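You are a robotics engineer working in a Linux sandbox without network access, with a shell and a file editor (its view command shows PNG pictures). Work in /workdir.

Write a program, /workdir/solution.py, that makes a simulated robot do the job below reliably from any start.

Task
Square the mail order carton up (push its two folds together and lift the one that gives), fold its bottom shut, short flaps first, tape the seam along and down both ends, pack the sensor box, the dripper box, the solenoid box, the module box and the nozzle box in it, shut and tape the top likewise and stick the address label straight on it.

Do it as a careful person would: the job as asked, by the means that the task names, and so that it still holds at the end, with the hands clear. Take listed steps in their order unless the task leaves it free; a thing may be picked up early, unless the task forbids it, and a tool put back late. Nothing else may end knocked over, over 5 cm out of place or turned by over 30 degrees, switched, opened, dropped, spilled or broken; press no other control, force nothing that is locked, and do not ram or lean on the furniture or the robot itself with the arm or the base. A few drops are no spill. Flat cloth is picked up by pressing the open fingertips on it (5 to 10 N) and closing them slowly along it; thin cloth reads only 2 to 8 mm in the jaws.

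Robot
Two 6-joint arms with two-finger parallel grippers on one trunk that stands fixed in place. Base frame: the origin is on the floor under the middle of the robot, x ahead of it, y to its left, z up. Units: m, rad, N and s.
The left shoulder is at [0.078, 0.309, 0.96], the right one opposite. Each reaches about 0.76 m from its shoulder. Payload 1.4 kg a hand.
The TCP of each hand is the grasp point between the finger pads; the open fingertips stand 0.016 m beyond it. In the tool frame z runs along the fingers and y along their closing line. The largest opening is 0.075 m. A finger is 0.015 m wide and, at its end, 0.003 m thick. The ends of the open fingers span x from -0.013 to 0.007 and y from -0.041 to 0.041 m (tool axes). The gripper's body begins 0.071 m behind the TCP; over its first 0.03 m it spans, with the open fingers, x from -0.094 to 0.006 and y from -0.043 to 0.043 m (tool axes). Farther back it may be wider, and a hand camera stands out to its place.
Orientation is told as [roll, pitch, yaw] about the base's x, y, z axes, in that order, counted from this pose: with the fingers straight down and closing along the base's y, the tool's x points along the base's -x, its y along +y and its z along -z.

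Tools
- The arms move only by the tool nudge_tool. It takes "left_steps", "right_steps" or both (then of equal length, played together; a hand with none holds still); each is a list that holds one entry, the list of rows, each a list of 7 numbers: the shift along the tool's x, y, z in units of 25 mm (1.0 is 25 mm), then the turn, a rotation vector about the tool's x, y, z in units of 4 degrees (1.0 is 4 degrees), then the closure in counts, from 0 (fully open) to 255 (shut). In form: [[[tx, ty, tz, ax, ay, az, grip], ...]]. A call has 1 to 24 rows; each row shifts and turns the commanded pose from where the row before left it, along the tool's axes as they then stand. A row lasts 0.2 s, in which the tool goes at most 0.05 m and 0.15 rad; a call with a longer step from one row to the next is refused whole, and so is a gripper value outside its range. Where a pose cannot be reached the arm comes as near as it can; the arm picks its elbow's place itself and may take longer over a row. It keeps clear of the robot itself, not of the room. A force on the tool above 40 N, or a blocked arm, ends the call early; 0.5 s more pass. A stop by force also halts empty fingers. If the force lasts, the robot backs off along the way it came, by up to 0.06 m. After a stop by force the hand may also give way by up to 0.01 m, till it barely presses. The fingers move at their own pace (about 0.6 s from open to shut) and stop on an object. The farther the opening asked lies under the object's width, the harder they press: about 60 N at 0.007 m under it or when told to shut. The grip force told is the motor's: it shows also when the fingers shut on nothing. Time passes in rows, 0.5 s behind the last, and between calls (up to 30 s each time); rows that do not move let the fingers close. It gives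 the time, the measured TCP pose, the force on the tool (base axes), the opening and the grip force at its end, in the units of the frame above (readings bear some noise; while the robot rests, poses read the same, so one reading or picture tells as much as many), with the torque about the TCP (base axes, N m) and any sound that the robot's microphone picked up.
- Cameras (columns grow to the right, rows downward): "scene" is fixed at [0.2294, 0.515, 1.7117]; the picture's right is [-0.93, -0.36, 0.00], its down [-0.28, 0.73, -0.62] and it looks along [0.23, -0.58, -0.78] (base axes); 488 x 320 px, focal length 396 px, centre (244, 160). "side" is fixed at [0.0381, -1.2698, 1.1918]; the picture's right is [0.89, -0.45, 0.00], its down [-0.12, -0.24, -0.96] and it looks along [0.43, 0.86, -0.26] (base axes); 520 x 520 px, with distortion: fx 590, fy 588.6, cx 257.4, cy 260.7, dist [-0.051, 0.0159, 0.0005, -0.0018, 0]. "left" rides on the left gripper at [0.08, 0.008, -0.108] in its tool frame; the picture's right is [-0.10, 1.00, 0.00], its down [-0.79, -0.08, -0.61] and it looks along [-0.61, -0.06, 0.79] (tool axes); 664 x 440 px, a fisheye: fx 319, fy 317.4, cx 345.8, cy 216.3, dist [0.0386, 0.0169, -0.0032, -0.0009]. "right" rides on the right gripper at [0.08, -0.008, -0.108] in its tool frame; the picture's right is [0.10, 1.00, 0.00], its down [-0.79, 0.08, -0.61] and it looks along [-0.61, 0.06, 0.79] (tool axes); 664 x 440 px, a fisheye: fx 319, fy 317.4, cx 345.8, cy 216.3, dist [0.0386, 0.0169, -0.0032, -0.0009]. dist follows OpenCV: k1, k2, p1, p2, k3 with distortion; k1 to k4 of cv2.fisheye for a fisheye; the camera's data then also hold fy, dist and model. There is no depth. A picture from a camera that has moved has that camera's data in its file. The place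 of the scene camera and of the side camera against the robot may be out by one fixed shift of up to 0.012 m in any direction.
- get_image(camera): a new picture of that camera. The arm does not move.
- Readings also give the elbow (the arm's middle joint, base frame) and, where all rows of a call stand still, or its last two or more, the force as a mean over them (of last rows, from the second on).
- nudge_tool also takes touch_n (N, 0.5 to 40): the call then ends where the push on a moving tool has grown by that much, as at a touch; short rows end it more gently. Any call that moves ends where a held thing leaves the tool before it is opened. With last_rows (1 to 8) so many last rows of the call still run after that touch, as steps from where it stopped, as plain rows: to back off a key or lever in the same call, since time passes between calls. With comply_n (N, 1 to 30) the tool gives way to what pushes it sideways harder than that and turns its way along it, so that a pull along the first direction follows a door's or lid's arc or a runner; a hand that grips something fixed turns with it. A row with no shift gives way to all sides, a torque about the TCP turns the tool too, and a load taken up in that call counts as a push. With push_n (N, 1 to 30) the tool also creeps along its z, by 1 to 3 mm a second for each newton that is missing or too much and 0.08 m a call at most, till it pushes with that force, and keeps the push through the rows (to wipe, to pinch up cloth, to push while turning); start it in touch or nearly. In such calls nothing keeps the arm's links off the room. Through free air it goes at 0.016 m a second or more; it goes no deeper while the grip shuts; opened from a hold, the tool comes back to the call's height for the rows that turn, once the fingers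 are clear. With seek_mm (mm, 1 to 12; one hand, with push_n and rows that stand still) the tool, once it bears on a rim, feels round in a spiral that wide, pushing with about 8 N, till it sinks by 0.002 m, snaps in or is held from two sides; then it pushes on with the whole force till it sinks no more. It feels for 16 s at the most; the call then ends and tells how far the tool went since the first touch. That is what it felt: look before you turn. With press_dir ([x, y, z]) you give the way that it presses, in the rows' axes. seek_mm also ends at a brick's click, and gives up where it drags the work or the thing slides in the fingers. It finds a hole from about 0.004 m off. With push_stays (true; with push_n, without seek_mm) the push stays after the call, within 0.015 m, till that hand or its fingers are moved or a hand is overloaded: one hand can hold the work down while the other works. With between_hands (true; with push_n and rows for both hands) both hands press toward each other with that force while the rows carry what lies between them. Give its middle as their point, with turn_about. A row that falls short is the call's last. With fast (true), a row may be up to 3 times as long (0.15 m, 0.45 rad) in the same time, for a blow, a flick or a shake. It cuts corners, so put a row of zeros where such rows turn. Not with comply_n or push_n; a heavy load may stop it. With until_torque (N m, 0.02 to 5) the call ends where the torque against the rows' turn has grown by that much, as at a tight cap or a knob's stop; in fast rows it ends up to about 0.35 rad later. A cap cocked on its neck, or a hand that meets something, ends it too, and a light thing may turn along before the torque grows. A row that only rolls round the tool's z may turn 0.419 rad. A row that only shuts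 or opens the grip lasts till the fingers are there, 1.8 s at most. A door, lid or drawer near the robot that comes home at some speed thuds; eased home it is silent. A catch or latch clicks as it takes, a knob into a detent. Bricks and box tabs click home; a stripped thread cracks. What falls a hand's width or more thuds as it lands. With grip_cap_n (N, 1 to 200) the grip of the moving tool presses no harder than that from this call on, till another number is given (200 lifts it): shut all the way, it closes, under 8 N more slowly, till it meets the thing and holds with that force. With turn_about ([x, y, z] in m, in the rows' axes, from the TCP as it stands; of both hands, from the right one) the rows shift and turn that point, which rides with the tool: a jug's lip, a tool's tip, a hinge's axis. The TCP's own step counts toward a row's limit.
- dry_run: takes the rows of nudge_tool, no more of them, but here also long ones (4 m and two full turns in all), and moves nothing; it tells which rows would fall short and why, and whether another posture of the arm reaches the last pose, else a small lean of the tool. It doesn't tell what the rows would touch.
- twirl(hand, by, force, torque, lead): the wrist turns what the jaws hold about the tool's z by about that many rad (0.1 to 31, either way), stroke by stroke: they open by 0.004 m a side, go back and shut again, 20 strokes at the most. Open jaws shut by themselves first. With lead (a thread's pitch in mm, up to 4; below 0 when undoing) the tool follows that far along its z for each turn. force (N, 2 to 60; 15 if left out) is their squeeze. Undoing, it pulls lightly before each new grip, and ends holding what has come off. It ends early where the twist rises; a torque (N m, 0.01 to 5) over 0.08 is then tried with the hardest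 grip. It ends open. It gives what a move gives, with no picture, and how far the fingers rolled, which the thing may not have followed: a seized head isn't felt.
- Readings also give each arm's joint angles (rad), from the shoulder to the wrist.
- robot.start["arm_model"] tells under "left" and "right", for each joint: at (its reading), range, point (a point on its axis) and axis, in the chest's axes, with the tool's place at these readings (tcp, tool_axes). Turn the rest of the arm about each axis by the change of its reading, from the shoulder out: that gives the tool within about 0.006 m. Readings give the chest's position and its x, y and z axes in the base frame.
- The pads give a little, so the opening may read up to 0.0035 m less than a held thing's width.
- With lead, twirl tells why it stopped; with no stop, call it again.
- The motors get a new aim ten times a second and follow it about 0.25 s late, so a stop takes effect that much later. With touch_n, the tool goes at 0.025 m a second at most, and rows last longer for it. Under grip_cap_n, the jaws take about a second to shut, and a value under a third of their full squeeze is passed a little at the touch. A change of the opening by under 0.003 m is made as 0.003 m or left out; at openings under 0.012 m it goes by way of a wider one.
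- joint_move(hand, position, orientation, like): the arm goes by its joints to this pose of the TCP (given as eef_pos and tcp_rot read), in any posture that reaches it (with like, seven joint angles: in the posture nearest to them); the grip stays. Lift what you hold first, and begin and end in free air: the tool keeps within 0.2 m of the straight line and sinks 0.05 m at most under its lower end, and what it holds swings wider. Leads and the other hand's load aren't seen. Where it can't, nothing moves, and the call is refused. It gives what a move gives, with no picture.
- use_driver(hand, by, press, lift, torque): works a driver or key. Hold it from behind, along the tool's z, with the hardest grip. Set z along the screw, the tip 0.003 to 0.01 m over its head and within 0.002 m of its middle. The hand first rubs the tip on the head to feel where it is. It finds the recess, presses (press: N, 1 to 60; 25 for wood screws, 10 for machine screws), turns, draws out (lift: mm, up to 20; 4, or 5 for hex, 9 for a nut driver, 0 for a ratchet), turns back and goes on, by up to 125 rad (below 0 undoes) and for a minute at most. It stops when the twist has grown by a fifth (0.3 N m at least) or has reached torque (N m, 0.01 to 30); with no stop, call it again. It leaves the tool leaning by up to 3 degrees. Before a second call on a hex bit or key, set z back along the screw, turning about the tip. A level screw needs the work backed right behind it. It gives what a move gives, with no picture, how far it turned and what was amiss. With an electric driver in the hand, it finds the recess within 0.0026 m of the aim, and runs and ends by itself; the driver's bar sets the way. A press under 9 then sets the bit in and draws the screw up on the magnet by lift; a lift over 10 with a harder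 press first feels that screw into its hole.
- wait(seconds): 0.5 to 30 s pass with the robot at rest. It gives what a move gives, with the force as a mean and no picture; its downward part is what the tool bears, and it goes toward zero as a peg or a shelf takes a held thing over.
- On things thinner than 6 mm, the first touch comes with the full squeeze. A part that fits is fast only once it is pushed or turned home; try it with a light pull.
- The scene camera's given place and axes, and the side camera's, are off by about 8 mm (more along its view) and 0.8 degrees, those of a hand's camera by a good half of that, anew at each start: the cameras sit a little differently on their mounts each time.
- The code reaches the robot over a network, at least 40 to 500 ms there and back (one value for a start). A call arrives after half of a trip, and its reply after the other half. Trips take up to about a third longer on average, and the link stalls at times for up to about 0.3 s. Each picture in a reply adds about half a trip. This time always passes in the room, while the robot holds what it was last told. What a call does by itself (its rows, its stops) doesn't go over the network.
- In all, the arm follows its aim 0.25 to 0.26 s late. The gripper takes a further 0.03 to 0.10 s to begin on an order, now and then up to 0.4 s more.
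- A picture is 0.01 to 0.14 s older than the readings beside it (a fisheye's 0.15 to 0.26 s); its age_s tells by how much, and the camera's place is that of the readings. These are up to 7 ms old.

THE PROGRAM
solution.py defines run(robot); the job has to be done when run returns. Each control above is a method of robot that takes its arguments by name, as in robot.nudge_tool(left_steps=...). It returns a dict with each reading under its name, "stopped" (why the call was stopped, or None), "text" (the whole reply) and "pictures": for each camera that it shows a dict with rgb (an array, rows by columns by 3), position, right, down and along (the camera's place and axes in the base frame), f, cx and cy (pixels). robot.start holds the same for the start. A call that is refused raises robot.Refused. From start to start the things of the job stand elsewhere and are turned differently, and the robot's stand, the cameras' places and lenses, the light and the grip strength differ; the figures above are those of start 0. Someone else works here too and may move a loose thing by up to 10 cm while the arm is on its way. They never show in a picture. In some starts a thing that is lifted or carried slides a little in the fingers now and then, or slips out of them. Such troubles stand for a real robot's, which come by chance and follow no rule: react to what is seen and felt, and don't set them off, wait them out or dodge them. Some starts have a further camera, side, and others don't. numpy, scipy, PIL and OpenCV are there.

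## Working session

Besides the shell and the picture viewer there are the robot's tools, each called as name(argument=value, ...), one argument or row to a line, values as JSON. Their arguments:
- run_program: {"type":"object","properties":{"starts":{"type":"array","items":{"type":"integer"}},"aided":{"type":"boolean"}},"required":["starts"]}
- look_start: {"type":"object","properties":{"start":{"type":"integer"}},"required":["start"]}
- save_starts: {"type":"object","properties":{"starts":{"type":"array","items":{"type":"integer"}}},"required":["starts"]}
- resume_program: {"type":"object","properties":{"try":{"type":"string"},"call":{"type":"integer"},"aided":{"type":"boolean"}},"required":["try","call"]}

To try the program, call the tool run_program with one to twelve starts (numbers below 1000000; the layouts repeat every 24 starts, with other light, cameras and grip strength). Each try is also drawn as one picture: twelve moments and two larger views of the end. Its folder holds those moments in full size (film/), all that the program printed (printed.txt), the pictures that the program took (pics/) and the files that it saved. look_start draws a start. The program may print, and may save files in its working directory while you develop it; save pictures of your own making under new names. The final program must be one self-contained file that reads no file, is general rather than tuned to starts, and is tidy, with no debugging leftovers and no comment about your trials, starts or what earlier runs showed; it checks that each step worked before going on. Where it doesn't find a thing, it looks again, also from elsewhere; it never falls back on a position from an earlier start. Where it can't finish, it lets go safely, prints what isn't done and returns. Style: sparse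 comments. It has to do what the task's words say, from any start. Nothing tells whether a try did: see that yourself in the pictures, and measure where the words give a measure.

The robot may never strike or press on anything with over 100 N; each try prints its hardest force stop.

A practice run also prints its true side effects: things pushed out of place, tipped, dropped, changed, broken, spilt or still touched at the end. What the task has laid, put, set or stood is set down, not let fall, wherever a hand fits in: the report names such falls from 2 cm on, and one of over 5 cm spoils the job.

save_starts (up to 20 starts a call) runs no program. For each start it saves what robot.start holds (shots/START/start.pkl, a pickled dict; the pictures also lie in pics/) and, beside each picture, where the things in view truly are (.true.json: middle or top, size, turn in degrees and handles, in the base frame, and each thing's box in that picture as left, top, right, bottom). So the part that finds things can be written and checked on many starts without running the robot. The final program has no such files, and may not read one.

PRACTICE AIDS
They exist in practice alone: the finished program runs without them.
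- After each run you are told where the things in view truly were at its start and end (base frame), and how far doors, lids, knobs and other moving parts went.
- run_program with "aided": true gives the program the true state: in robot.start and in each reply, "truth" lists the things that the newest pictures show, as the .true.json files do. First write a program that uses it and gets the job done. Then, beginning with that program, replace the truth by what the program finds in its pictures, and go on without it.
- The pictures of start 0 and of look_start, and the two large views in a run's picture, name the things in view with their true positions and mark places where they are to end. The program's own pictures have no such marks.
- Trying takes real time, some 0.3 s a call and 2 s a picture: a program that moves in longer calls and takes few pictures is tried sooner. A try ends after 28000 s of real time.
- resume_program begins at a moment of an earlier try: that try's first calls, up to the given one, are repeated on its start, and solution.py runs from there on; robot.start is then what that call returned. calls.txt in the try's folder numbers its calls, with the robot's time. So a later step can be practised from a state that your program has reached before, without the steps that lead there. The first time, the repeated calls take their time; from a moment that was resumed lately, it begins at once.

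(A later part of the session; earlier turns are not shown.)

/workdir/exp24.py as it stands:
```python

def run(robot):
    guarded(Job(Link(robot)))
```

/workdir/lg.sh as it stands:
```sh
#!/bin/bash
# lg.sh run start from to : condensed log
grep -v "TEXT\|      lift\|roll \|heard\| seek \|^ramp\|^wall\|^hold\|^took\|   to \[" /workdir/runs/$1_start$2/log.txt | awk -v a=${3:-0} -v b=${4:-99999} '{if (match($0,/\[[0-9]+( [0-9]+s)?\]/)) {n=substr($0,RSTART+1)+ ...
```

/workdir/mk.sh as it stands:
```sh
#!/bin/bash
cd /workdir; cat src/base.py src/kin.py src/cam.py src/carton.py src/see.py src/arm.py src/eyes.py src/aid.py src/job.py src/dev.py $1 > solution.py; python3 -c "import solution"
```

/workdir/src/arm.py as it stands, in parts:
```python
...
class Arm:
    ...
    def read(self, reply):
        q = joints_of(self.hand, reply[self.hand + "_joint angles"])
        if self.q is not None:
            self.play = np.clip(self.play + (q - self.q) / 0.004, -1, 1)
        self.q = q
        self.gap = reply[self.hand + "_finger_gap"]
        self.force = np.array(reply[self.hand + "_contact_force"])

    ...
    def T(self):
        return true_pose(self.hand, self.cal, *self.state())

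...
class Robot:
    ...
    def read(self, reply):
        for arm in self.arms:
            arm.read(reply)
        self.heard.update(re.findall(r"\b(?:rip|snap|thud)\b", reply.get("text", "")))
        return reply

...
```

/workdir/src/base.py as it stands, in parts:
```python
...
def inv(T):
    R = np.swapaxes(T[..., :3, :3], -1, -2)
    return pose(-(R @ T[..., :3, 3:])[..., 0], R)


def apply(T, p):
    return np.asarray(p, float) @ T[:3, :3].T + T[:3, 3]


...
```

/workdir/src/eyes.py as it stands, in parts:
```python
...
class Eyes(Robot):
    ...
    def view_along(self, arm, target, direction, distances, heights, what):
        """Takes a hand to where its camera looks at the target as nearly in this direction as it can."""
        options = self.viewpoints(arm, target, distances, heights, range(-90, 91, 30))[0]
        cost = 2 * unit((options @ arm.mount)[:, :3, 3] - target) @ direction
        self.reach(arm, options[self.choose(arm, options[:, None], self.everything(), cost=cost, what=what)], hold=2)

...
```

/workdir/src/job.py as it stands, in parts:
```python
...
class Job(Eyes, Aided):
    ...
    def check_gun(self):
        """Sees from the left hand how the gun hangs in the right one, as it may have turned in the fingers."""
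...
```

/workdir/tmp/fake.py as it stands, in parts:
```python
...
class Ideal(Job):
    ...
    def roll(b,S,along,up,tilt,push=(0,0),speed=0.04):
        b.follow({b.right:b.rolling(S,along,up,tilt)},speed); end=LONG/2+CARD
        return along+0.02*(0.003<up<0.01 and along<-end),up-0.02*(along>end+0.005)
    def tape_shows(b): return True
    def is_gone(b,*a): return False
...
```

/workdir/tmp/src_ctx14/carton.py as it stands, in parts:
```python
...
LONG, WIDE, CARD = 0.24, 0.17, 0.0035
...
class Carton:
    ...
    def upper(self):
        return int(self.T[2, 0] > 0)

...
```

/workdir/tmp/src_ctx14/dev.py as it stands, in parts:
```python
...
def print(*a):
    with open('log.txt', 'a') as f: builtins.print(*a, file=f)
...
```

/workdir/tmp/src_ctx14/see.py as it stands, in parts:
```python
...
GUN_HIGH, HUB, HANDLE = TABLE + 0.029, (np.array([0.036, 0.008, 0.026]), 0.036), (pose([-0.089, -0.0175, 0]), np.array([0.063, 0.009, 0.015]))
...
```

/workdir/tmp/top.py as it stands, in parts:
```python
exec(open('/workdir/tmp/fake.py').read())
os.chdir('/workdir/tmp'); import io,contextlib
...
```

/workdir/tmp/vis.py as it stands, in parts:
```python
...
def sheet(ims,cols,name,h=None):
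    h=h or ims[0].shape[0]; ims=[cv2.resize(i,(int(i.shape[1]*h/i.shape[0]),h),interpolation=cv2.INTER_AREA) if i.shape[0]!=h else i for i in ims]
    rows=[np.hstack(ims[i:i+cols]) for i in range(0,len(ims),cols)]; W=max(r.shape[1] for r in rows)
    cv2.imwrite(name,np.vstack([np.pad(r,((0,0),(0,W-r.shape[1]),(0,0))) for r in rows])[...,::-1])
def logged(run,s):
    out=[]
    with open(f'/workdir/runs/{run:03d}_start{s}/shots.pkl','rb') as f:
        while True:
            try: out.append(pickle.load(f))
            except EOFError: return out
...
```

```bash
cd /workdir && python3 - <<'E'
s=open('tmp/fake.py').read()
s=s.replace("end=LONG/2+CARD\n","end=LONG/2+CARD; b.heard|={'rip'}\n").replace("    def tape_shows(b)","    def check_gun(b):\n        gun=b.right.T@inv(b.grasp); b.view_along(b.left, apply(gun, HANDLE[0][:3, 3]), gun[:3, :3] @ [0, 0.92, 0.4], (0.2, 0.25, 0.3), (0, 15, 30), 'looking at the tape gun')\n    def tape_shows(b)")
open('tmp/fake.py','w').write(s)
E
python3 tmp/fake.py 21 && grep -A8 "== tape" tmp/fk21/log.txt | head -30
```

```text
21
   END t 1241 cpu 25 taped 2 packed 5 gun 1 label 1
[179 420s] == tape the bottom
gun gap 0.02
hold 1.0 0.034 [-0.891  0.587 -0.147 -1.295 -0.208 -0.191]
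hold 0.99 0.03 [-0.559  0.731 -0.125 -1.703  0.742  0.33 ]
[237 575s] == slide the carton round
wall left -1.0 -29.999999999999996 40.0 0.0072500746315056
wall right -1.0 0.0 29.999999999999996 0.016176914536239793
[247 600s] == tip the carton over
ramp [38.353 41.206 38.353 40.073 47.905 50.642]
--
[391 979s] == tape the top
gun gap 0.02
hold 1.0 0.026 [-0.885  0.736 -0.152 -1.265 -0.168 -0.219]
hold 1.0 0.028 [-0.604  0.916 -0.33  -1.396  0.601  0.487]
[449 1130s] == put the tape gun back
move gun [ 0.602 -0.621] 11.777454706643187 tilt 50.0 askew [0. 0. 0.] 2.0 1.3716814692820414
gun gap 0.02
[460 1156s] == take the label
label [ 0.46 -0.14 -0.61] 1.0 -20.0 5.0 1.0
```

resume_program(
  try="066_start21",
  call=406,
  aided=true,
)

```text
start 21: the program ran to its end; ended at 1004 s after 78 calls; force stops 0; side effects: none; picture: runs/075_start21/film.png
truly, at the start (base frame, m): mail order carton middle [0.505, -0.225, 0.742], turned -82.0 degrees; sensor box middle [0.581, -0.017, 0.76], turned 136.0 degrees; mail order carton inside top [0.461, -0.231, 0.828], turned -82.0 degrees; dripper box middle [0.478, 0.028, 0.757], turned -122.0 degrees; solenoid box middle [0.408, 0.195, 0.76], turned 45.0 degrees; module box middle [0.386, -0.059, 0.756], turned 149.0 degrees; nozzle box middle [0.574, 0.182, 0.755], turned 130.0 degrees; address label middle [0.698, 0.026, 0.815], turned -89.0 degrees; mail order carton left bottom flap middle [0.411, -0.203, 0.749], turned to 0.0 degrees (shut 90.0, open 0.0); mail order carton front bottom flap middle [0.412, -0.238, 0.742], turned to 0.0 degrees (shut 90.0, open 0.0); mail order carton left wall middle [0.5, -0.19, 0.749], turned to 2.0 degrees (shut 90.0, open 0.0); mail order carton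 back bottom flap middle [0.436, -0.407, 0.752], turned to 0.0 degrees (shut 90.0, open 0.0); mail order carton left top flap middle [0.589, -0.177, 0.749], turned to 0.0 degrees (shut 90.0, open 0.0); mail order carton front top flap middle [0.598, -0.212, 0.742], turned to 0.0 degrees (shut 90.0, open 0.0); mail order carton right bottom flap middle [0.445, -0.441, 0.745], turned to -0.0 degrees (shut 90.0, open 0.0); mail order carton back wall middle [0.529, -0.393, 0.752], turned to 178.0 degrees (shut 90.0, open 0.0)
truly, at the end (base frame, m): mail order carton middle [0.411, -0.214, 0.876], turned -36.0 degrees; sensor box middle [0.631, 0.272, 0.76], turned -154.0 degrees; mail order carton inside top [0.462, -0.143, 0.921], turned -36.0 degrees; dripper box middle [0.478, 0.245, 0.757], turned 21.0 degrees; solenoid box middle [0.529, 0.345, 0.76], turned 6.0 degrees; module box middle [0.473, 0.126, 0.756], turned 129.0 degrees; nozzle box middle [0.554, 0.171, 0.755], turned 166.0 degrees; address label middle [0.698, 0.026, 0.815], turned -89.0 degrees; mail order carton left wall middle [0.364, -0.073, 0.876], turned to 89.2 degrees (shut 90.0, open 0.0); mail order carton left bottom flap middle [0.398, -0.098, 0.922], turned to 91.5 degrees (shut 90.0, open 0.0); mail order carton right bottom flap middle [0.527, -0.189, 0.923], turned to 90.9 degrees (shut 90.0, open 0.0); mail order carton right wall middle [0.562, -0.215, 0.876], turned to 89.2 degrees (shut 90.0, open 0.0); mail order carton left top flap middle [0.364, -0.073, 0.787], turned to 1.2 degrees (shut 90.0, open 0.0); mail order carton front bottom flap middle [0.436, -0.179, 0.927], turned to 90.2 degrees (shut 90.0, open 0.0); mail order carton back bottom flap middle [0.489, -0.109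, 0.927], turned to 90.3 degrees (shut 90.0, open 0.0); mail order carton back wall middle [0.514, -0.074, 0.876], turned to 90.8 degrees (shut 90.0, open 0.0)
truly, parts that move: mail order carton left bottom flap turns from 90 (shut) to 0 (open) degrees: 0 at the start, 0 to 91.5 on the way, 91.5 at the end; mail order carton front bottom flap turns from 90 (shut) to 0 (open) degrees: 0 at the start, 0 to 90.3 on the way, 90.2 at the end; mail order carton left wall turns from 90 (shut) to 0 (open) degrees: 2 at the start, 2 to 89.2 on the way, 89.2 at the end; mail order carton back bottom flap turns from 90 (shut) to 0 (open) degrees: 0 at the start, 0 to 90.4 on the way, 90.3 at the end; mail order carton left top flap turns from 90 (shut) to 0 (open) degrees: 0 at the start, 0 to 1.2 on the way, 1.2 at the end; mail order carton front top flap turns from 90 (shut) to 0 (open) degrees: 0 at the start, 0 to 7.7 on the way, 2.2 at the end; mail order carton right bottom flap turns from 90 (shut) to 0 (open) degrees: -0 at the start, -0 to 90.9 on the way, 90.9 at the end; mail order carton back wall turns from 90 (shut) to 0 (open) degrees: 178 at the start, 90.8 to 178 on the way, 90.8 at the end
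```

```bash
cd /workdir && cat > tmp/rl.py <<'E'
import re,sys
for a in sys.argv[1:]:
    out=''; on=False
    for l in open(f'/workdir/runs/{a}/log.txt').read().split('\n'):
        if '== tape' in l: out+='\n%s: '%a; on=True
        elif '==' in l: on=False
        if not on: continue
        m=re.search(r'roll \[ *(-?\d+)\. +(-?\d+)\. +(-?\d+)\.\] \((-?\d+), (-?\d+)\) -> \[ *(-?\d+)\. +(-?\d+)\. +(-?\d+)\.\]',l)
        if m: g=m.groups(); out+=' %s,%s>%s,%s'%(g[0],g[1],g[5],g[7])
        if 'heard' in l: out+=' '+''.join(w.strip()[0].upper() for w in l.split('heard:')[1].split(','))
        if 'mid tape' in l: out+='\n      '
    print(out)
E
./lg.sh 075 21; python3 tmp/rl.py 075_start21; cd tmp; python3 - <<'E'
from vis import *
ims=[]
for d in logged(75,21):
    if d['tag'] in ('gun check','tape ends') and d['name']!='scene': ims.append(cv2.imdecode(d['png'],1))
sheet(ims[:1]+ims[-2:],3,'/workdir/tmp/o.png',360)
E
```

```text
[406 0s] == tape the bottom
 [414] glance gun [ 0.429 -0.699 0.769] | 0.83 err 3 mm 0 deg moved 4
gun gap 0.0219
 [420] see up0 0.462 -0.138 yaw -35 sh 89 fl [53 88 53 92] [0 0 1 1] | 0.93 err 1 mm 0.3 deg sh 0 [-5 11 0 1] BAD
 [424] gun check [2.3 1.2 9.5] -4.4 true -4.3 0.76
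 [429] confirm up0 0.462 -0.138 yaw -35 sh 89 fl [53 88 53 92] [1 0 0 1] | 0.65 err 3 mm 0.5 deg sh 2 [-3 12 1 2] BAD
 [442] mid tape up0 0.461 -0.138 yaw -35 sh 89 fl [90 91 90 92] [2 0 0 1] gun off [ 0. -2. -2.]
 [479] see up0 0.461 -0.140 yaw -35 sh 89 fl [90 90 90 90] [2 0 0 1] | 0.82 err 1 mm 0.0 deg sh -0
tape contrasts [0.24 0.59 0.16 0.21]

075_start21:  -134,-50>-142,-47 R -134,-50>-132,-48 R -134,-26>-131,-29 R -132,-10>-130,-10 R -132,-2>-123,2 R -132,3>-85,7 R -75,11>-54,9 -57,11>-50,9 R -40,11>-36,9
       R 0,11>11,8 R 45,11>54,9 RR 85,11>88,7 R 114,11>117,7 121,11>134,-24 134,-20>135,-30 R 134,-22>129,-22 134,-30>128,-35 134,-38>128,-42 S 134,-46>129,-33 164,-45>157,-49 175,0>168,-3 154,50>154,53
```

View /workdir/tmp/o.png

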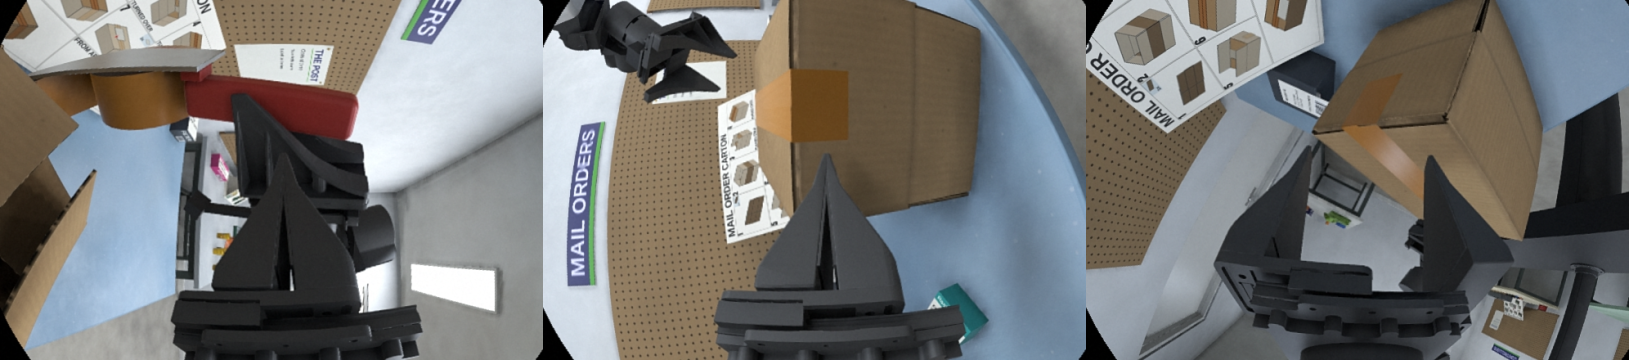

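```bash
cd /workdir
./mk.sh exp24.py
```

```text
(no output)
```

run_program(
  starts=[0,1,2,3,4,5,6,7,8,9,10,11],
  aided=true,
)

```text
start 0: the program ran to its end; ended at 1868 s after 1056 calls; force stops 0; side effects: none; picture: runs/076_start0/film.png
truly, at the start (base frame, m): mail order carton middle [0.53, -0.195, 0.742], turned -90.0 degrees; sensor box middle [0.725, -0.097, 0.76], turned -152.0 degrees; mail order carton inside top [0.485, -0.195, 0.828], turned -90.0 degrees; dripper box middle [0.408, 0.034, 0.757], turned 169.0 degrees; solenoid box middle [0.668, 0.163, 0.76], turned 23.0 degrees; module box middle [0.424, 0.176, 0.756], turned -95.0 degrees; nozzle box middle [0.62, -0.018, 0.755], turned 13.0 degrees; address label middle [0.705, 0.045, 0.815], turned -90.0 degrees; mail order carton front bottom flap middle [0.436, -0.195, 0.742], turned to 0.0 degrees (shut 90.0, open 0.0); mail order carton left bottom flap middle [0.44, -0.16, 0.749], turned to 0.0 degrees (shut 90.0, open 0.0); mail order carton back bottom flap middle [0.436, -0.365, 0.752], turned to 0.0 degrees (shut 90.0, open 0.0); mail order carton left wall middle [0.53, -0.16, 0.749], turned to 2.0 degrees (shut 90.0, open 0.0); mail order carton right bottom flap middle [0.44, -0.4, 0.745], turned to -0.0 degrees (shut 90.0, open 0.0); mail order carton back wall middle [0.53, -0.365, 0.752], turned to 178.0 degrees (shut 90.0, open 0.0); mail order carton right wall middle [0.53, -0.4, 0.745], turned to 2.0 degrees (shut 90.0, open 0.0); mail order carton left top flap middle [0.62, -0.16, 0.749], turned to 0.0 degrees (shut 90.0, open 0.0)
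truly, at the end (base frame, m): mail order carton middle [0.538, -0.063, 0.792], turned -33.0 degrees; sensor box middle [0.532, -0.204, 0.767], turned 146.0 degrees; mail order carton inside top [0.491, -0.135, 0.748], turned -33.0 degrees; dripper box middle [0.536, -0.2, 0.805], turned 147.0 degrees; solenoid box middle [0.58, -0.148, 0.799], turned -36.0 degrees; module box middle [0.585, -0.153, 0.763], turned 145.0 degrees; nozzle box middle [0.511, -0.111, 0.759], turned -32.0 degrees; address label middle [0.468, -0.164, 0.846], turned -121.0 degrees; mail order carton back wall middle [0.443, -0.207, 0.792], turned to 89.7 degrees (shut 90.0, open 0.0); mail order carton back top flap middle [0.466, -0.171, 0.843], turned to 90.2 degrees (shut 90.0, open 0.0); red tape gun middle [0.563, -0.613, 0.769], turned 11.0 degrees; mail order carton right top flap middle [0.556, -0.178, 0.839], turned to 89.9 degrees (shut 90.0, open 0.0); mail order carton back bottom flap middle [0.466, -0.171, 0.742], turned to 90.0 degrees (shut 90.0, open 0.0); mail order carton left top flap middle [0.424, -0.092, 0.836], turned to 94.5 degrees (shut 90.0, open 0.0); mail order carton right wall middle [0.592, -0.202, 0.792], turned to 90.3 degrees (shut 90.0, open 0.0); mail order carton left wall middle [0.388, -0.069, 0.792], turned to 90.3 degrees (shut 90.0, open 0.0)
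truly, parts that move: mail order carton front bottom flap turns from 90 (shut) to 0 (open) degrees: 0 at the start, -6.2 to 90.3 on the way, 90 at the end; mail order carton left bottom flap turns from 90 (shut) to 0 (open) degrees: 0 at the start, -1.5 to 145.9 on the way, 89.7 at the end; mail order carton back bottom flap turns from 90 (shut) to 0 (open) degrees: 0 at the start, -6.4 to 90.3 on the way, 90 at the end; mail order carton left wall turns from 90 (shut) to 0 (open) degrees: 2 at the start, 2 to 91.8 on the way, 90.3 at the end; mail order carton right bottom flap turns from 90 (shut) to 0 (open) degrees: -0 at the start, -1.8 to 151.8 on the way, 89.7 at the end; mail order carton back wall turns from 90 (shut) to 0 (open) degrees: 178 at the start, 48.3 to 178 on the way, 89.7 at the end; mail order carton right wall turns from 90 (shut) to 0 (open) degrees: 2 at the start, 2 to 131.7 on the way, 90.3 at the end; mail order carton left top flap turns from 90 (shut) to 0 (open) degrees: 0 at the start, 0 to 158.3 on the way, 94.5 at the end

start 1: the program ran to its end; ended at 455 s after 317 calls; force stops 0; side effects: none; picture: runs/076_start1/film.png
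truly, at the start (base frame, m): mail order carton middle [0.48, -0.203, 0.742], turned -85.0 degrees; sensor box middle [0.508, 0.08, 0.76], turned 154.0 degrees; mail order carton inside top [0.435, -0.207, 0.828], turned -85.0 degrees; dripper box middle [0.369, 0.018, 0.757], turned 35.0 degrees; solenoid box middle [0.466, -0.02, 0.76], turned -9.0 degrees; module box middle [0.463, 0.249, 0.756], turned 141.0 degrees; nozzle box middle [0.623, 0.074, 0.755], turned 87.0 degrees; address label middle [0.678, -0.041, 0.815], turned -84.0 degrees; mail order carton left bottom flap middle [0.387, -0.175, 0.749], turned to 0.0 degrees (shut 90.0, open 0.0); mail order carton front bottom flap middle [0.386, -0.211, 0.742], turned to 0.0 degrees (shut 90.0, open 0.0); mail order carton back bottom flap middle [0.4, -0.38, 0.752], turned to 0.0 degrees (shut 90.0, open 0.0); mail order carton left wall middle [0.477, -0.168, 0.749], turned to 2.0 degrees (shut 90.0, open 0.0); mail order carton right bottom flap middle [0.406, -0.415, 0.745], turned to -0.0 degrees (shut 90.0, open 0.0); mail order carton back wall middle [0.493, -0.373, 0.752], turned to 178.0 degrees (shut 90.0, open 0.0); mail order carton right wall middle [0.496, -0.408, 0.745], turned to 2.0 degrees (shut 90.0, open 0.0); mail order carton left top flap middle [0.567, -0.161, 0.749], turned to 0.0 degrees (shut 90.0, open 0.0)
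truly, at the end (base frame, m): mail order carton middle [0.572, -0.237, 0.742], turned -105.0 degrees; sensor box middle [0.35, 0.322, 0.76], turned -175.0 degrees; mail order carton inside top [0.529, -0.226, 0.828], turned -105.0 degrees; dripper box middle [0.608, 0.351, 0.757], turned -175.0 degrees; solenoid box middle [0.576, 0.249, 0.76], turned -5.0 degrees; module box middle [0.463, 0.249, 0.756], turned 141.0 degrees; nozzle box middle [0.477, 0.35, 0.755], turned 160.0 degrees; address label middle [0.678, -0.041, 0.815], turned -84.0 degrees; mail order carton right bottom flap middle [0.432, -0.412, 0.745], turned to -0.1 degrees (shut 90.0, open 0.0); mail order carton back bottom flap middle [0.437, -0.377, 0.751], turned to 0.4 degrees (shut 90.0, open 0.0); red tape gun middle [0.496, -0.631, 0.769], turned 10.0 degrees; mail order carton right wall middle [0.519, -0.435, 0.745], turned to 2.0 degrees (shut 90.0, open 0.0); mail order carton back wall middle [0.528, -0.401, 0.752], turned to 178.0 degrees (shut 90.0, open 0.0)
truly, parts that move: mail order carton left bottom flap turns from 90 (shut) to 0 (open) degrees: 0 at the start, 0 to 0.3 on the way, 0.3 at the end; mail order carton front bottom flap turns from 90 (shut) to 0 (open) degrees: 0 at the start, 0 to 0 on the way, 0 at the end; mail order carton back bottom flap turns from 90 (shut) to 0 (open) degrees: 0 at the start, 0 to 0.4 on the way, 0.4 at the end; mail order carton left wall turns from 90 (shut) to 0 (open) degrees: 2 at the start, 2 to 2 on the way, 2 at the end; mail order carton right bottom flap turns from 90 (shut) to 0 (open) degrees: -0 at the start, -0.1 to -0 on the way, -0.1 at the end; mail order carton back wall turns from 90 (shut) to 0 (open) degrees: 178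 at the start, 178 to 178 on the way, 178 at the end; mail order carton right wall turns from 90 (shut) to 0 (open) degrees: 2 at the start, 2 to 2 on the way, 2 at the end; mail order carton left top flap turns from 90 (shut) to 0 (open) degrees: 0 at the start, 0 to 0 on the way, 0 at the end

start 2: the program ran to its end; ended at 1722 s after 925 calls; force stops 0; side effects: none; picture: runs/076_start2/film.png
truly, at the start (base frame, m): mail order carton middle [0.502, -0.171, 0.742], turned -82.0 degrees; sensor box middle [0.518, 0.106, 0.76], turned -34.0 degrees; mail order carton inside top [0.458, -0.177, 0.828], turned -82.0 degrees; dripper box middle [0.407, 0.024, 0.757], turned 102.0 degrees; solenoid box middle [0.608, 0.254, 0.76], turned -133.0 degrees; module box middle [0.487, 0.246, 0.756], turned -49.0 degrees; nozzle box middle [0.711, -0.067, 0.755], turned 90.0 degrees; address label middle [0.7, 0.104, 0.815], turned -76.0 degrees; mail order carton left bottom flap middle [0.408, -0.148, 0.749], turned to 0.0 degrees (shut 90.0, open 0.0); mail order carton front bottom flap middle [0.409, -0.183, 0.742], turned to 0.0 degrees (shut 90.0, open 0.0); mail order carton left wall middle [0.497, -0.136, 0.749], turned to 2.0 degrees (shut 90.0, open 0.0); mail order carton back bottom flap middle [0.431, -0.352, 0.752], turned to 0.0 degrees (shut 90.0, open 0.0); mail order carton right bottom flap middle [0.44, -0.386, 0.745], turned to -0.0 degrees (shut 90.0, open 0.0); mail order carton back wall middle [0.524, -0.339, 0.752], turned to 178.0 degrees (shut 90.0, open 0.0); mail order carton left top flap middle [0.586, -0.124, 0.749], turned to 0.0 degrees (shut 90.0, open 0.0); mail order carton right wall middle [0.529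, -0.374, 0.745], turned to 2.0 degrees (shut 90.0, open 0.0)
truly, at the end (base frame, m): mail order carton middle [0.51, -0.082, 0.792], turned -30.0 degrees; sensor box middle [0.513, -0.222, 0.767], turned -30.0 degrees; mail order carton inside top [0.466, -0.157, 0.748], turned -30.0 degrees; dripper box middle [0.516, -0.222, 0.805], turned 149.0 degrees; solenoid box middle [0.555, -0.169, 0.799], turned 150.0 degrees; module box middle [0.558, -0.174, 0.763], turned -29.0 degrees; nozzle box middle [0.486, -0.132, 0.759], turned 150.0 degrees; address label middle [0.453, -0.184, 0.846], turned -119.0 degrees; mail order carton back wall middle [0.422, -0.232, 0.792], turned to 90.1 degrees (shut 90.0, open 0.0); mail order carton back top flap middle [0.444, -0.195, 0.843], turned to 90.2 degrees (shut 90.0, open 0.0); mail order carton left top flap middle [0.398, -0.117, 0.837], turned to 92.6 degrees (shut 90.0, open 0.0); mail order carton right top flap middle [0.534, -0.197, 0.839], turned to 89.9 degrees (shut 90.0, open 0.0); mail order carton back bottom flap middle [0.444, -0.195, 0.742], turned to 90.0 degrees (shut 90.0, open 0.0); red tape gun middle [0.571, -0.528, 0.769], turned 0.0 degrees; mail order carton left wall middle [0.361, -0.095, 0.792], turned to 89.9 degrees (shut 90.0, open 0.0); mail order carton front top flap middle [0.488, -0.119, 0.843], turned to 90.2 degrees (shut 90.0, open 0.0)
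truly, parts that move: mail order carton left bottom flap turns from 90 (shut) to 0 (open) degrees: 0 at the start, 0 to 147.1 on the way, 89.7 at the end; mail order carton front bottom flap turns from 90 (shut) to 0 (open) degrees: 0 at the start, -3.9 to 90.3 on the way, 90 at the end; mail order carton left wall turns from 90 (shut) to 0 (open) degrees: 2 at the start, 2 to 90.3 on the way, 89.9 at the end; mail order carton back bottom flap turns from 90 (shut) to 0 (open) degrees: 0 at the start, -2.5 to 90.3 on the way, 90 at the end; mail order carton right bottom flap turns from 90 (shut) to 0 (open) degrees: -0 at the start, -1.3 to 138 on the way, 89.7 at the end; mail order carton back wall turns from 90 (shut) to 0 (open) degrees: 178 at the start, 46.9 to 178 on the way, 90.1 at the end; mail order carton left top flap turns from 90 (shut) to 0 (open) degrees: 0 at the start, 0 to 154.2 on the way, 92.6 at the end; mail order carton right wall turns from 90 (shut) to 0 (open) degrees: 2 at the start, 2 to 133.1 on the way, 89.9 at the end

start 3: the program ran to its end; ended at 748 s after 493 calls; force stops 0; side effects: none; picture: runs/076_start3/film.png
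truly, at the start (base frame, m): mail order carton middle [0.53, -0.245, 0.742], turned -90.0 degrees; sensor box middle [0.587, 0.0, 0.76], turned -88.0 degrees; mail order carton inside top [0.485, -0.245, 0.828], turned -90.0 degrees; dripper box middle [0.639, 0.126, 0.757], turned -41.0 degrees; solenoid box middle [0.43, 0.147, 0.76], turned -106.0 degrees; module box middle [0.412, -0.013, 0.756], turned 79.0 degrees; nozzle box middle [0.539, 0.147, 0.755], turned 47.0 degrees; address label middle [0.705, -0.005, 0.815], turned -90.0 degrees; mail order carton left bottom flap middle [0.44, -0.21, 0.749], turned to 0.0 degrees (shut 90.0, open 0.0); mail order carton front bottom flap middle [0.436, -0.245, 0.742], turned to 0.0 degrees (shut 90.0, open 0.0); mail order carton left wall middle [0.53, -0.21, 0.749], turned to 2.0 degrees (shut 90.0, open 0.0); mail order carton back bottom flap middle [0.436, -0.415, 0.752], turned to 0.0 degrees (shut 90.0, open 0.0); mail order carton left top flap middle [0.62, -0.21, 0.749], turned to 0.0 degrees (shut 90.0, open 0.0); mail order carton right bottom flap middle [0.44, -0.45, 0.745], turned to -0.0 degrees (shut 90.0, open 0.0); mail order carton front top flap middle [0.624, -0.245, 0.742], turned to 0.0 degrees (shut 90.0, open 0.0); mail order carton back wall middle [0.53, -0.415, 0.752], turned to 178.0 degrees (shut 90.0, open 0.0)
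truly, at the end (base frame, m): sensor box middle [0.538, 0.286, 0.76], turned 26.0 degrees; mail order carton inside top [0.664, -0.254, 0.829], turned -105.0 degrees; dripper box middle [0.639, 0.126, 0.757], turned -41.0 degrees; solenoid box middle [0.397, 0.28, 0.76], turned -155.0 degrees; module box middle [0.424, 0.185, 0.756], turned 161.0 degrees; nozzle box middle [0.539, 0.147, 0.755], turned 47.0 degrees; address label middle [0.705, -0.005, 0.815], turned -90.0 degrees; mail order carton right bottom flap middle [0.568, -0.44, 0.745], turned to -0.1 degrees (shut 90.0, open 0.0); mail order carton back bottom flap middle [0.573, -0.405, 0.751], turned to 0.4 degrees (shut 90.0, open 0.0); red tape gun middle [0.566, -0.663, 0.769], turned 5.0 degrees; mail order carton right wall middle [0.655, -0.463, 0.745], turned to 2.0 degrees (shut 90.0, open 0.0); mail order carton back wall middle [0.664, -0.429, 0.752], turned to 178.0 degrees (shut 90.0, open 0.0)
truly, parts that move: mail order carton left bottom flap turns from 90 (shut) to 0 (open) degrees: 0 at the start, 0 to 0.4 on the way, 0.3 at the end; mail order carton front bottom flap turns from 90 (shut) to 0 (open) degrees: 0 at the start, 0 to 0 on the way, -0 at the end; mail order carton left wall turns from 90 (shut) to 0 (open) degrees: 2 at the start, 2 to 2 on the way, 2 at the end; mail order carton back bottom flap turns from 90 (shut) to 0 (open) degrees: 0 at the start, 0 to 0.5 on the way, 0.4 at the end; mail order carton left top flap turns from 90 (shut) to 0 (open) degrees: 0 at the start, 0 to 0 on the way, 0 at the end; mail order carton right bottom flap turns from 90 (shut) to 0 (open) degrees: -0 at the start, -0.1 to -0 on the way, -0.1 at the end; mail order carton front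 top flap turns from 90 (shut) to 0 (open) degrees: 0 at the start, 0 to 0.2 on the way, 0.2 at the end; mail order carton back wall turns from 90 (shut) to 0 (open) degrees: 178 at the start, 178 to 178 on the way, 178 at the end

start 4: the program ran to its end; ended at 1175 s after 692 calls; force stops 1, the hardest at 40 N; side effects: none; picture: runs/076_start4/film.png
truly, at the start (base frame, m): mail order carton middle [0.46, -0.242, 0.742], turned -72.0 degrees; sensor box middle [0.558, -0.025, 0.76], turned 76.0 degrees; mail order carton inside top [0.418, -0.255, 0.828], turned -72.0 degrees; dripper box middle [0.46, 0.0, 0.757], turned -95.0 degrees; solenoid box middle [0.425, 0.097, 0.76], turned -121.0 degrees; module box middle [0.407, 0.188, 0.756], turned -84.0 degrees; nozzle box middle [0.659, 0.097, 0.755], turned 88.0 degrees; address label middle [0.752, -0.027, 0.815], turned -86.0 degrees; mail order carton left bottom flap middle [0.364, -0.236, 0.749], turned to 0.0 degrees (shut 90.0, open 0.0); mail order carton front bottom flap middle [0.371, -0.27, 0.742], turned to 0.0 degrees (shut 90.0, open 0.0); mail order carton left wall middle [0.45, -0.208, 0.749], turned to 2.0 degrees (shut 90.0, open 0.0); mail order carton left top flap middle [0.535, -0.181, 0.749], turned to 0.0 degrees (shut 90.0, open 0.0); mail order carton back bottom flap middle [0.423, -0.432, 0.752], turned to 0.0 degrees (shut 90.0, open 0.0); mail order carton front top flap middle [0.55, -0.213, 0.742], turned to 0.0 degrees (shut 90.0, open 0.0); mail order carton back wall middle [0.512, -0.403, 0.752], turned to 178.0 degrees (shut 90.0, open 0.0); mail order carton right bottom flap middle [0.437, -0.464, 0.745], turned to -0.0 degrees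 (shut 90.0, open 0.0)
truly, at the end (base frame, m): mail order carton middle [0.632, -0.228, 0.742], turned -109.0 degrees; sensor box middle [0.604, 0.219, 0.76], turned 143.0 degrees; mail order carton inside top [0.59, -0.214, 0.828], turned -109.0 degrees; dripper box middle [0.525, 0.348, 0.757], turned -23.0 degrees; solenoid box middle [0.503, 0.146, 0.76], turned -121.0 degrees; module box middle [0.407, 0.188, 0.756], turned -84.0 degrees; nozzle box middle [0.404, 0.353, 0.755], turned -133.0 degrees; address label middle [0.753, -0.026, 0.815], turned -86.0 degrees
truly, parts that move: mail order carton left bottom flap turns from 90 (shut) to 0 (open) degrees: 0 at the start, -0.7 to 0.5 on the way, 0.3 at the end; mail order carton front bottom flap turns from 90 (shut) to 0 (open) degrees: 0 at the start, -2.9 to 5.2 on the way, -0 at the end; mail order carton left wall turns from 90 (shut) to 0 (open) degrees: 2 at the start, 2 to 131.2 on the way, 36.7 at the end; mail order carton left top flap turns from 90 (shut) to 0 (open) degrees: 0 at the start, 0 to 0 on the way, 0 at the end; mail order carton back bottom flap turns from 90 (shut) to 0 (open) degrees: 0 at the start, -0.2 to 0.4 on the way, -0.2 at the end; mail order carton front top flap turns from 90 (shut) to 0 (open) degrees: 0 at the start, 0 to 0.9 on the way, 0.6 at the end; mail order carton back wall turns from 90 (shut) to 0 (open) degrees: 178 at the start, 48.8 to 178 on the way, 143.3 at the end; mail order carton right bottom flap turns from 90 (shut) to 0 (open) degrees: -0 at the start, -1.8 to 1.9 on the way, -0.7 at the end

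start 5: the program ran to its end; ended at 1976 s after 1153 calls; force stops 0; side effects: none; picture: runs/076_start5/film.png
truly, at the start (base frame, m): sensor box middle [0.582, 0.032, 0.76], turned 86.0 degrees; mail order carton inside top [0.484, -0.199, 0.828], turned -101.0 degrees; dripper box middle [0.383, -0.021, 0.757], turned -74.0 degrees; solenoid box middle [0.511, 0.118, 0.76], turned -178.0 degrees; module box middle [0.408, 0.111, 0.756], turned 179.0 degrees; nozzle box middle [0.39, 0.219, 0.755], turned -162.0 degrees; address label middle [0.668, 0.022, 0.815], turned -83.0 degrees; mail order carton front bottom flap middle [0.436, -0.19, 0.742], turned to 0.0 degrees (shut 90.0, open 0.0); mail order carton left bottom flap middle [0.447, -0.156, 0.749], turned to 0.0 degrees (shut 90.0, open 0.0); mail order carton back bottom flap middle [0.403, -0.356, 0.752], turned to 0.0 degrees (shut 90.0, open 0.0); mail order carton right bottom flap middle [0.4, -0.392, 0.745], turned to -0.0 degrees (shut 90.0, open 0.0); mail order carton left wall middle [0.535, -0.174, 0.749], turned to 2.0 degrees (shut 90.0, open 0.0); mail order carton back wall middle [0.495, -0.375, 0.752], turned to 178.0 degrees (shut 90.0, open 0.0); mail order carton right wall middle [0.488, -0.409, 0.745], turned to 2.0 degrees (shut 90.0, open 0.0); mail order carton left top flap middle [0.623, -0.191, 0.749], turned to 0.0 degrees (shut 90.0, open 0.0); mail order carton front top flap middle [0.62, -0.226, 0.742], turned to 0.0 degrees (shut 90.0, open 0.0)
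truly, at the end (base frame, m): mail order carton middle [0.517, -0.071, 0.792], turned -32.0 degrees; sensor box middle [0.51, -0.21, 0.767], turned 148.0 degrees; mail order carton inside top [0.47, -0.145, 0.748], turned -32.0 degrees; dripper box middle [0.516, -0.209, 0.805], turned -31.0 degrees; solenoid box middle [0.555, -0.156, 0.799], turned 147.0 degrees; module box middle [0.563, -0.164, 0.763], turned 148.0 degrees; nozzle box middle [0.49, -0.118, 0.758], turned 147.0 degrees; address label middle [0.456, -0.166, 0.846], turned -120.0 degrees
truly, parts that move: mail order carton front bottom flap turns from 90 (shut) to 0 (open) degrees: 0 at the start, -3.6 to 90.5 on the way, 90 at the end; mail order carton left bottom flap turns from 90 (shut) to 0 (open) degrees: 0 at the start, 0 to 157.8 on the way, 90.8 at the end; mail order carton back bottom flap turns from 90 (shut) to 0 (open) degrees: 0 at the start, -6.5 to 90.5 on the way, 90 at the end; mail order carton right bottom flap turns from 90 (shut) to 0 (open) degrees: -0 at the start, -0.8 to 140.4 on the way, 89.7 at the end; mail order carton left wall turns from 90 (shut) to 0 (open) degrees: 2 at the start, 2 to 90.6 on the way, 90 at the end; mail order carton back wall turns from 90 (shut) to 0 (open) degrees: 178 at the start, 45.6 to 178 on the way, 90 at the end; mail order carton right wall turns from 90 (shut) to 0 (open) degrees: 2 at the start, 2 to 134.4 on the way, 90 at the end; mail order carton left top flap turns from 90 (shut) to 0 (open) degrees: 0 at the start, 0 to 156.4 on the way, 93.4 at the end

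start 6: the program ran to its end; ended at 1833 s after 971 calls; force stops 0; side effects: none; picture: runs/076_start6/film.png
truly, at the start (base frame, m): mail order carton middle [0.461, -0.129, 0.742], turned -59.0 degrees; sensor box middle [0.58, 0.258, 0.76], turned 21.0 degrees; mail order carton inside top [0.423, -0.151, 0.828], turned -59.0 degrees; dripper box middle [0.492, 0.107, 0.757], turned -104.0 degrees; solenoid box middle [0.452, 0.204, 0.76], turned 73.0 degrees; module box middle [0.399, 0.083, 0.756], turned -86.0 degrees; nozzle box middle [0.454, 0.322, 0.755], turned 147.0 degrees; address label middle [0.686, 0.12, 0.815], turned -107.0 degrees; mail order carton left bottom flap middle [0.366, -0.144, 0.749], turned to 0.0 degrees (shut 90.0, open 0.0); mail order carton front bottom flap middle [0.381, -0.176, 0.742], turned to 0.0 degrees (shut 90.0, open 0.0); mail order carton left wall middle [0.443, -0.098, 0.749], turned to 2.0 degrees (shut 90.0, open 0.0); mail order carton left top flap middle [0.521, -0.053, 0.749], turned to 0.0 degrees (shut 90.0, open 0.0); mail order carton front top flap middle [0.542, -0.081, 0.742], turned to 0.0 degrees (shut 90.0, open 0.0); mail order carton back bottom flap middle [0.467, -0.323, 0.752], turned to 0.0 degrees (shut 90.0, open 0.0); mail order carton back wall middle [0.548, -0.275, 0.752], turned to 178.0 degrees (shut 90.0, open 0.0); mail order carton right bottom flap middle [0.488, -0.351, 0.745], turned to -0.0 degrees (shut 90.0, open 0.0)
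truly, at the end (base frame, m): mail order carton middle [0.499, -0.067, 0.792], turned -30.0 degrees; sensor box middle [0.504, -0.204, 0.767], turned -31.0 degrees; mail order carton inside top [0.456, -0.143, 0.748], turned -30.0 degrees; dripper box middle [0.505, -0.203, 0.805], turned 150.0 degrees; solenoid box middle [0.545, -0.151, 0.799], turned 148.0 degrees; module box middle [0.549, -0.156, 0.763], turned -32.0 degrees; nozzle box middle [0.48, -0.116, 0.76], turned 153.0 degrees; address label middle [0.44, -0.175, 0.845], turned -120.0 degrees; mail order carton back wall middle [0.411, -0.217, 0.792], turned to 89.4 degrees (shut 90.0, open 0.0); mail order carton back top flap middle [0.433, -0.18, 0.843], turned to 90.1 degrees (shut 90.0, open 0.0); mail order carton back bottom flap middle [0.433, -0.18, 0.742], turned to 90.0 degrees (shut 90.0, open 0.0); mail order carton left top flap middle [0.386, -0.104, 0.835], turned to 95.6 degrees (shut 90.0, open 0.0); mail order carton right top flap middle [0.524, -0.181, 0.839], turned to 89.8 degrees (shut 90.0, open 0.0); red tape gun middle [0.583, -0.512, 0.769], turned 26.0 degrees; mail order carton left wall middle [0.349, -0.082, 0.792], turned to 90.6 degrees (shut 90.0, open 0.0); mail order carton right wall middle [0.561, -0.203, 0.792], turned to 90.6 degrees (shut 90.0, open 0.0)
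truly, parts that move: mail order carton left bottom flap turns from 90 (shut) to 0 (open) degrees: 0 at the start, -1 to 147 on the way, 89.7 at the end; mail order carton front bottom flap turns from 90 (shut) to 0 (open) degrees: 0 at the start, -1.8 to 90.3 on the way, 90 at the end; mail order carton left wall turns from 90 (shut) to 0 (open) degrees: 2 at the start, 2 to 92.2 on the way, 90.6 at the end; mail order carton left top flap turns from 90 (shut) to 0 (open) degrees: 0 at the start, 0 to 159.6 on the way, 95.6 at the end; mail order carton front top flap turns from 90 (shut) to 0 (open) degrees: 0 at the start, -0.9 to 90.3 on the way, 90.1 at the end; mail order carton back bottom flap turns from 90 (shut) to 0 (open) degrees: 0 at the start, -2.4 to 90.3 on the way, 90 at the end; mail order carton back wall turns from 90 (shut) to 0 (open) degrees: 178 at the start, 45 to 178 on the way, 89.4 at the end; mail order carton right bottom flap turns from 90 (shut) to 0 (open) degrees: -0 at the start, -0.5 to 149.6 on the way, 89.7 at the end

start 7: the program ran to its end; ended at 618 s after 346 calls; force stops 1, the hardest at 40 N; side effects: none; picture: runs/076_start7/film.png
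truly, at the start (base frame, m): mail order carton middle [0.402, -0.117, 0.742], turned -75.0 degrees; sensor box middle [0.495, 0.292, 0.76], turned -174.0 degrees; mail order carton inside top [0.359, -0.129, 0.828], turned -75.0 degrees; dripper box middle [0.507, 0.105, 0.757], turned -145.0 degrees; solenoid box middle [0.408, 0.159, 0.76], turned -130.0 degrees; module box middle [0.315, 0.149, 0.756], turned 112.0 degrees; nozzle box middle [0.379, 0.294, 0.755], turned -18.0 degrees; address label middle [0.611, 0.147, 0.815], turned -79.0 degrees; mail order carton left bottom flap middle [0.306, -0.107, 0.749], turned to 0.0 degrees (shut 90.0, open 0.0); mail order carton left wall middle [0.393, -0.083, 0.749], turned to 2.0 degrees (shut 90.0, open 0.0); mail order carton front bottom flap middle [0.312, -0.142, 0.742], turned to 0.0 degrees (shut 90.0, open 0.0); mail order carton left top flap middle [0.48, -0.059, 0.749], turned to 0.0 degrees (shut 90.0, open 0.0); mail order carton front top flap middle [0.493, -0.092, 0.742], turned to 0.0 degrees (shut 90.0, open 0.0); mail order carton back bottom flap middle [0.357, -0.306, 0.752], turned to 0.0 degrees (shut 90.0, open 0.0); mail order carton back wall middle [0.447, -0.281, 0.752], turned to 178.0 degrees (shut 90.0, open 0.0); mail order carton right bottom flap middle [0.37, -0.338, 0.745], turned to -0.0 degrees (shut 90.0, open 0.0)
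truly, at the end (base frame, m): mail order carton middle [0.607, -0.103, 0.742], turned -103.0 degrees; sensor box middle [0.495, 0.292, 0.76], turned -174.0 degrees; mail order carton inside top [0.564, -0.092, 0.829], turned -103.0 degrees; dripper box middle [0.527, 0.442, 0.757], turned -134.0 degrees; solenoid box middle [0.406, 0.445, 0.76], turned 174.0 degrees; module box middle [0.315, 0.149, 0.756], turned 112.0 degrees; nozzle box middle [0.379, 0.294, 0.755], turned -18.0 degrees; address label middle [0.611, 0.147, 0.815], turned -79.0 degrees; red tape gun middle [0.521, -0.474, 0.769], turned 11.0 degrees; mail order carton right bottom flap middle [0.49, -0.207, 0.828], turned to -0.1 degrees (shut 90.0, open 0.0); mail order carton right wall middle [0.578, -0.228, 0.828], turned to 85.5 degrees (shut 90.0, open 0.0); mail order carton back bottom flap middle [0.521, -0.096, 0.941], turned to -36.9 degrees (shut 90.0, open 0.0)
truly, parts that move: mail order carton left bottom flap turns from 90 (shut) to 0 (open) degrees: 0 at the start, 0 to 0.4 on the way, 0.4 at the end; mail order carton left wall turns from 90 (shut) to 0 (open) degrees: 2 at the start, 2 to 92.3 on the way, 85.5 at the end; mail order carton front bottom flap turns from 90 (shut) to 0 (open) degrees: 0 at the start, -0.9 to 0.5 on the way, 0.5 at the end; mail order carton left top flap turns from 90 (shut) to 0 (open) degrees: 0 at the start, 0 to 0.4 on the way, 0.4 at the end; mail order carton front top flap turns from 90 (shut) to 0 (open) degrees: 0 at the start, 0 to 0.4 on the way, 0.4 at the end; mail order carton back bottom flap turns from 90 (shut) to 0 (open) degrees: 0 at the start, -77.1 to 0.7 on the way, -36.9 at the end; mail order carton back wall turns from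 90 (shut) to 0 (open) degrees: 178 at the start, 45 to 178 on the way, 94.5 at the end; mail order carton right bottom flap turns from 90 (shut) to 0 (open) degrees: -0 at the start, -0.1 to -0 on the way, -0.1 at the end

start 8: the program ran to its end; ended at 1824 s after 942 calls; force stops 0; side effects: none; picture: runs/076_start8/film.png
truly, at the start (base frame, m): mail order carton middle [0.366, -0.134, 0.742], turned -80.0 degrees; sensor box middle [0.511, 0.138, 0.76], turned -112.0 degrees; mail order carton inside top [0.322, -0.142, 0.828], turned -80.0 degrees; dripper box middle [0.415, 0.063, 0.757], turned -79.0 degrees; solenoid box middle [0.32, 0.293, 0.76], turned -159.0 degrees; module box middle [0.406, 0.162, 0.756], turned 171.0 degrees; nozzle box middle [0.502, 0.236, 0.755], turned 171.0 degrees; address label middle [0.623, 0.099, 0.815], turned -93.0 degrees; mail order carton left bottom flap middle [0.271, -0.116, 0.749], turned to 0.0 degrees (shut 90.0, open 0.0); mail order carton left wall middle [0.359, -0.1, 0.749], turned to 2.0 degrees (shut 90.0, open 0.0); mail order carton front bottom flap middle [0.273, -0.151, 0.742], turned to 0.0 degrees (shut 90.0, open 0.0); mail order carton left top flap middle [0.448, -0.084, 0.749], turned to 0.0 degrees (shut 90.0, open 0.0); mail order carton front top flap middle [0.458, -0.118, 0.742], turned to 0.0 degrees (shut 90.0, open 0.0); mail order carton back bottom flap middle [0.304, -0.318, 0.752], turned to 0.0 degrees (shut 90.0, open 0.0); mail order carton back wall middle [0.396, -0.302, 0.752], turned to 178.0 degrees (shut 90.0, open 0.0); mail order carton right bottom flap middle [0.314, -0.352, 0.745], turned to -0.0 degrees (shut 90.0, open 0.0)
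truly, at the end (base frame, m): mail order carton middle [0.518, -0.068, 0.792], turned -30.0 degrees; sensor box middle [0.518, -0.209, 0.767], turned -29.0 degrees; mail order carton inside top [0.474, -0.143, 0.748], turned -30.0 degrees; dripper box middle [0.519, -0.206, 0.805], turned -28.0 degrees; module box middle [0.564, -0.159, 0.763], turned 149.0 degrees; nozzle box middle [0.49, -0.114, 0.759], turned 150.0 degrees; address label middle [0.457, -0.173, 0.845], turned -120.0 degrees
truly, parts that move: mail order carton left bottom flap turns from 90 (shut) to 0 (open) degrees: 0 at the start, -0.1 to 154.6 on the way, 89.7 at the end; mail order carton left wall turns from 90 (shut) to 0 (open) degrees: 2 at the start, 2 to 134.4 on the way, 89.9 at the end; mail order carton front bottom flap turns from 90 (shut) to 0 (open) degrees: 0 at the start, -1.6 to 90.4 on the way, 90 at the end; mail order carton left top flap turns from 90 (shut) to 0 (open) degrees: 0 at the start, 0 to 159.6 on the way, 96 at the end; mail order carton front top flap turns from 90 (shut) to 0 (open) degrees: 0 at the start, -0.8 to 90.3 on the way, 90.2 at the end; mail order carton back bottom flap turns from 90 (shut) to 0 (open) degrees: 0 at the start, -2.6 to 90.4 on the way, 90 at the end; mail order carton back wall turns from 90 (shut) to 0 (open) degrees: 178 at the start, 45.6 to 178 on the way, 90.1 at the end; mail order carton right bottom flap turns from 90 (shut) to 0 (open) degrees: -0 at the start, -0.1 to 139.5 on the way, 89.7 at the end

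start 9: the program ran to its end; ended at 1766 s after 980 calls; force stops 0; side effects: none; picture: runs/076_start9/film.png
truly, at the start (base frame, m): mail order carton middle [0.501, -0.16, 0.742], turned -116.0 degrees; sensor box middle [0.504, 0.069, 0.76], turned -71.0 degrees; mail order carton inside top [0.461, -0.141, 0.828], turned -116.0 degrees; dripper box middle [0.329, 0.141, 0.757], turned 96.0 degrees; solenoid box middle [0.597, 0.243, 0.76], turned -109.0 degrees; module box middle [0.413, 0.103, 0.756], turned -74.0 degrees; nozzle box middle [0.513, 0.246, 0.755], turned -175.0 degrees; address label middle [0.625, 0.104, 0.815], turned -109.0 degrees; mail order carton front bottom flap middle [0.417, -0.12, 0.742], turned to 0.0 degrees (shut 90.0, open 0.0); mail order carton left bottom flap middle [0.436, -0.09, 0.749], turned to 0.0 degrees (shut 90.0, open 0.0); mail order carton back bottom flap middle [0.343, -0.273, 0.752], turned to 0.0 degrees (shut 90.0, open 0.0); mail order carton right bottom flap middle [0.331, -0.306, 0.745], turned to -0.0 degrees (shut 90.0, open 0.0); mail order carton left wall middle [0.517, -0.129, 0.749], turned to 2.0 degrees (shut 90.0, open 0.0); mail order carton back wall middle [0.428, -0.313, 0.752], turned to 178.0 degrees (shut 90.0, open 0.0); mail order carton right wall middle [0.412, -0.345, 0.745], turned to 2.0 degrees (shut 90.0, open 0.0); mail order carton left top flap middle [0.598, -0.168, 0.749], turned to 0.0 degrees (shut 90.0, open 0.0)
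truly, at the end (base frame, m): mail order carton middle [0.531, -0.062, 0.792], turned -31.0 degrees; sensor box middle [0.527, -0.198, 0.767], turned -34.0 degrees; mail order carton inside top [0.486, -0.136, 0.748], turned -31.0 degrees; dripper box middle [0.525, -0.195, 0.805], turned 146.0 degrees; solenoid box middle [0.576, -0.147, 0.799], turned 146.0 degrees; module box middle [0.58, -0.154, 0.763], turned -33.0 degrees; nozzle box middle [0.507, -0.107, 0.758], turned 147.0 degrees; address label middle [0.467, -0.167, 0.845], turned -121.0 degrees; red tape gun middle [0.467, -0.552, 0.769], turned 20.0 degrees
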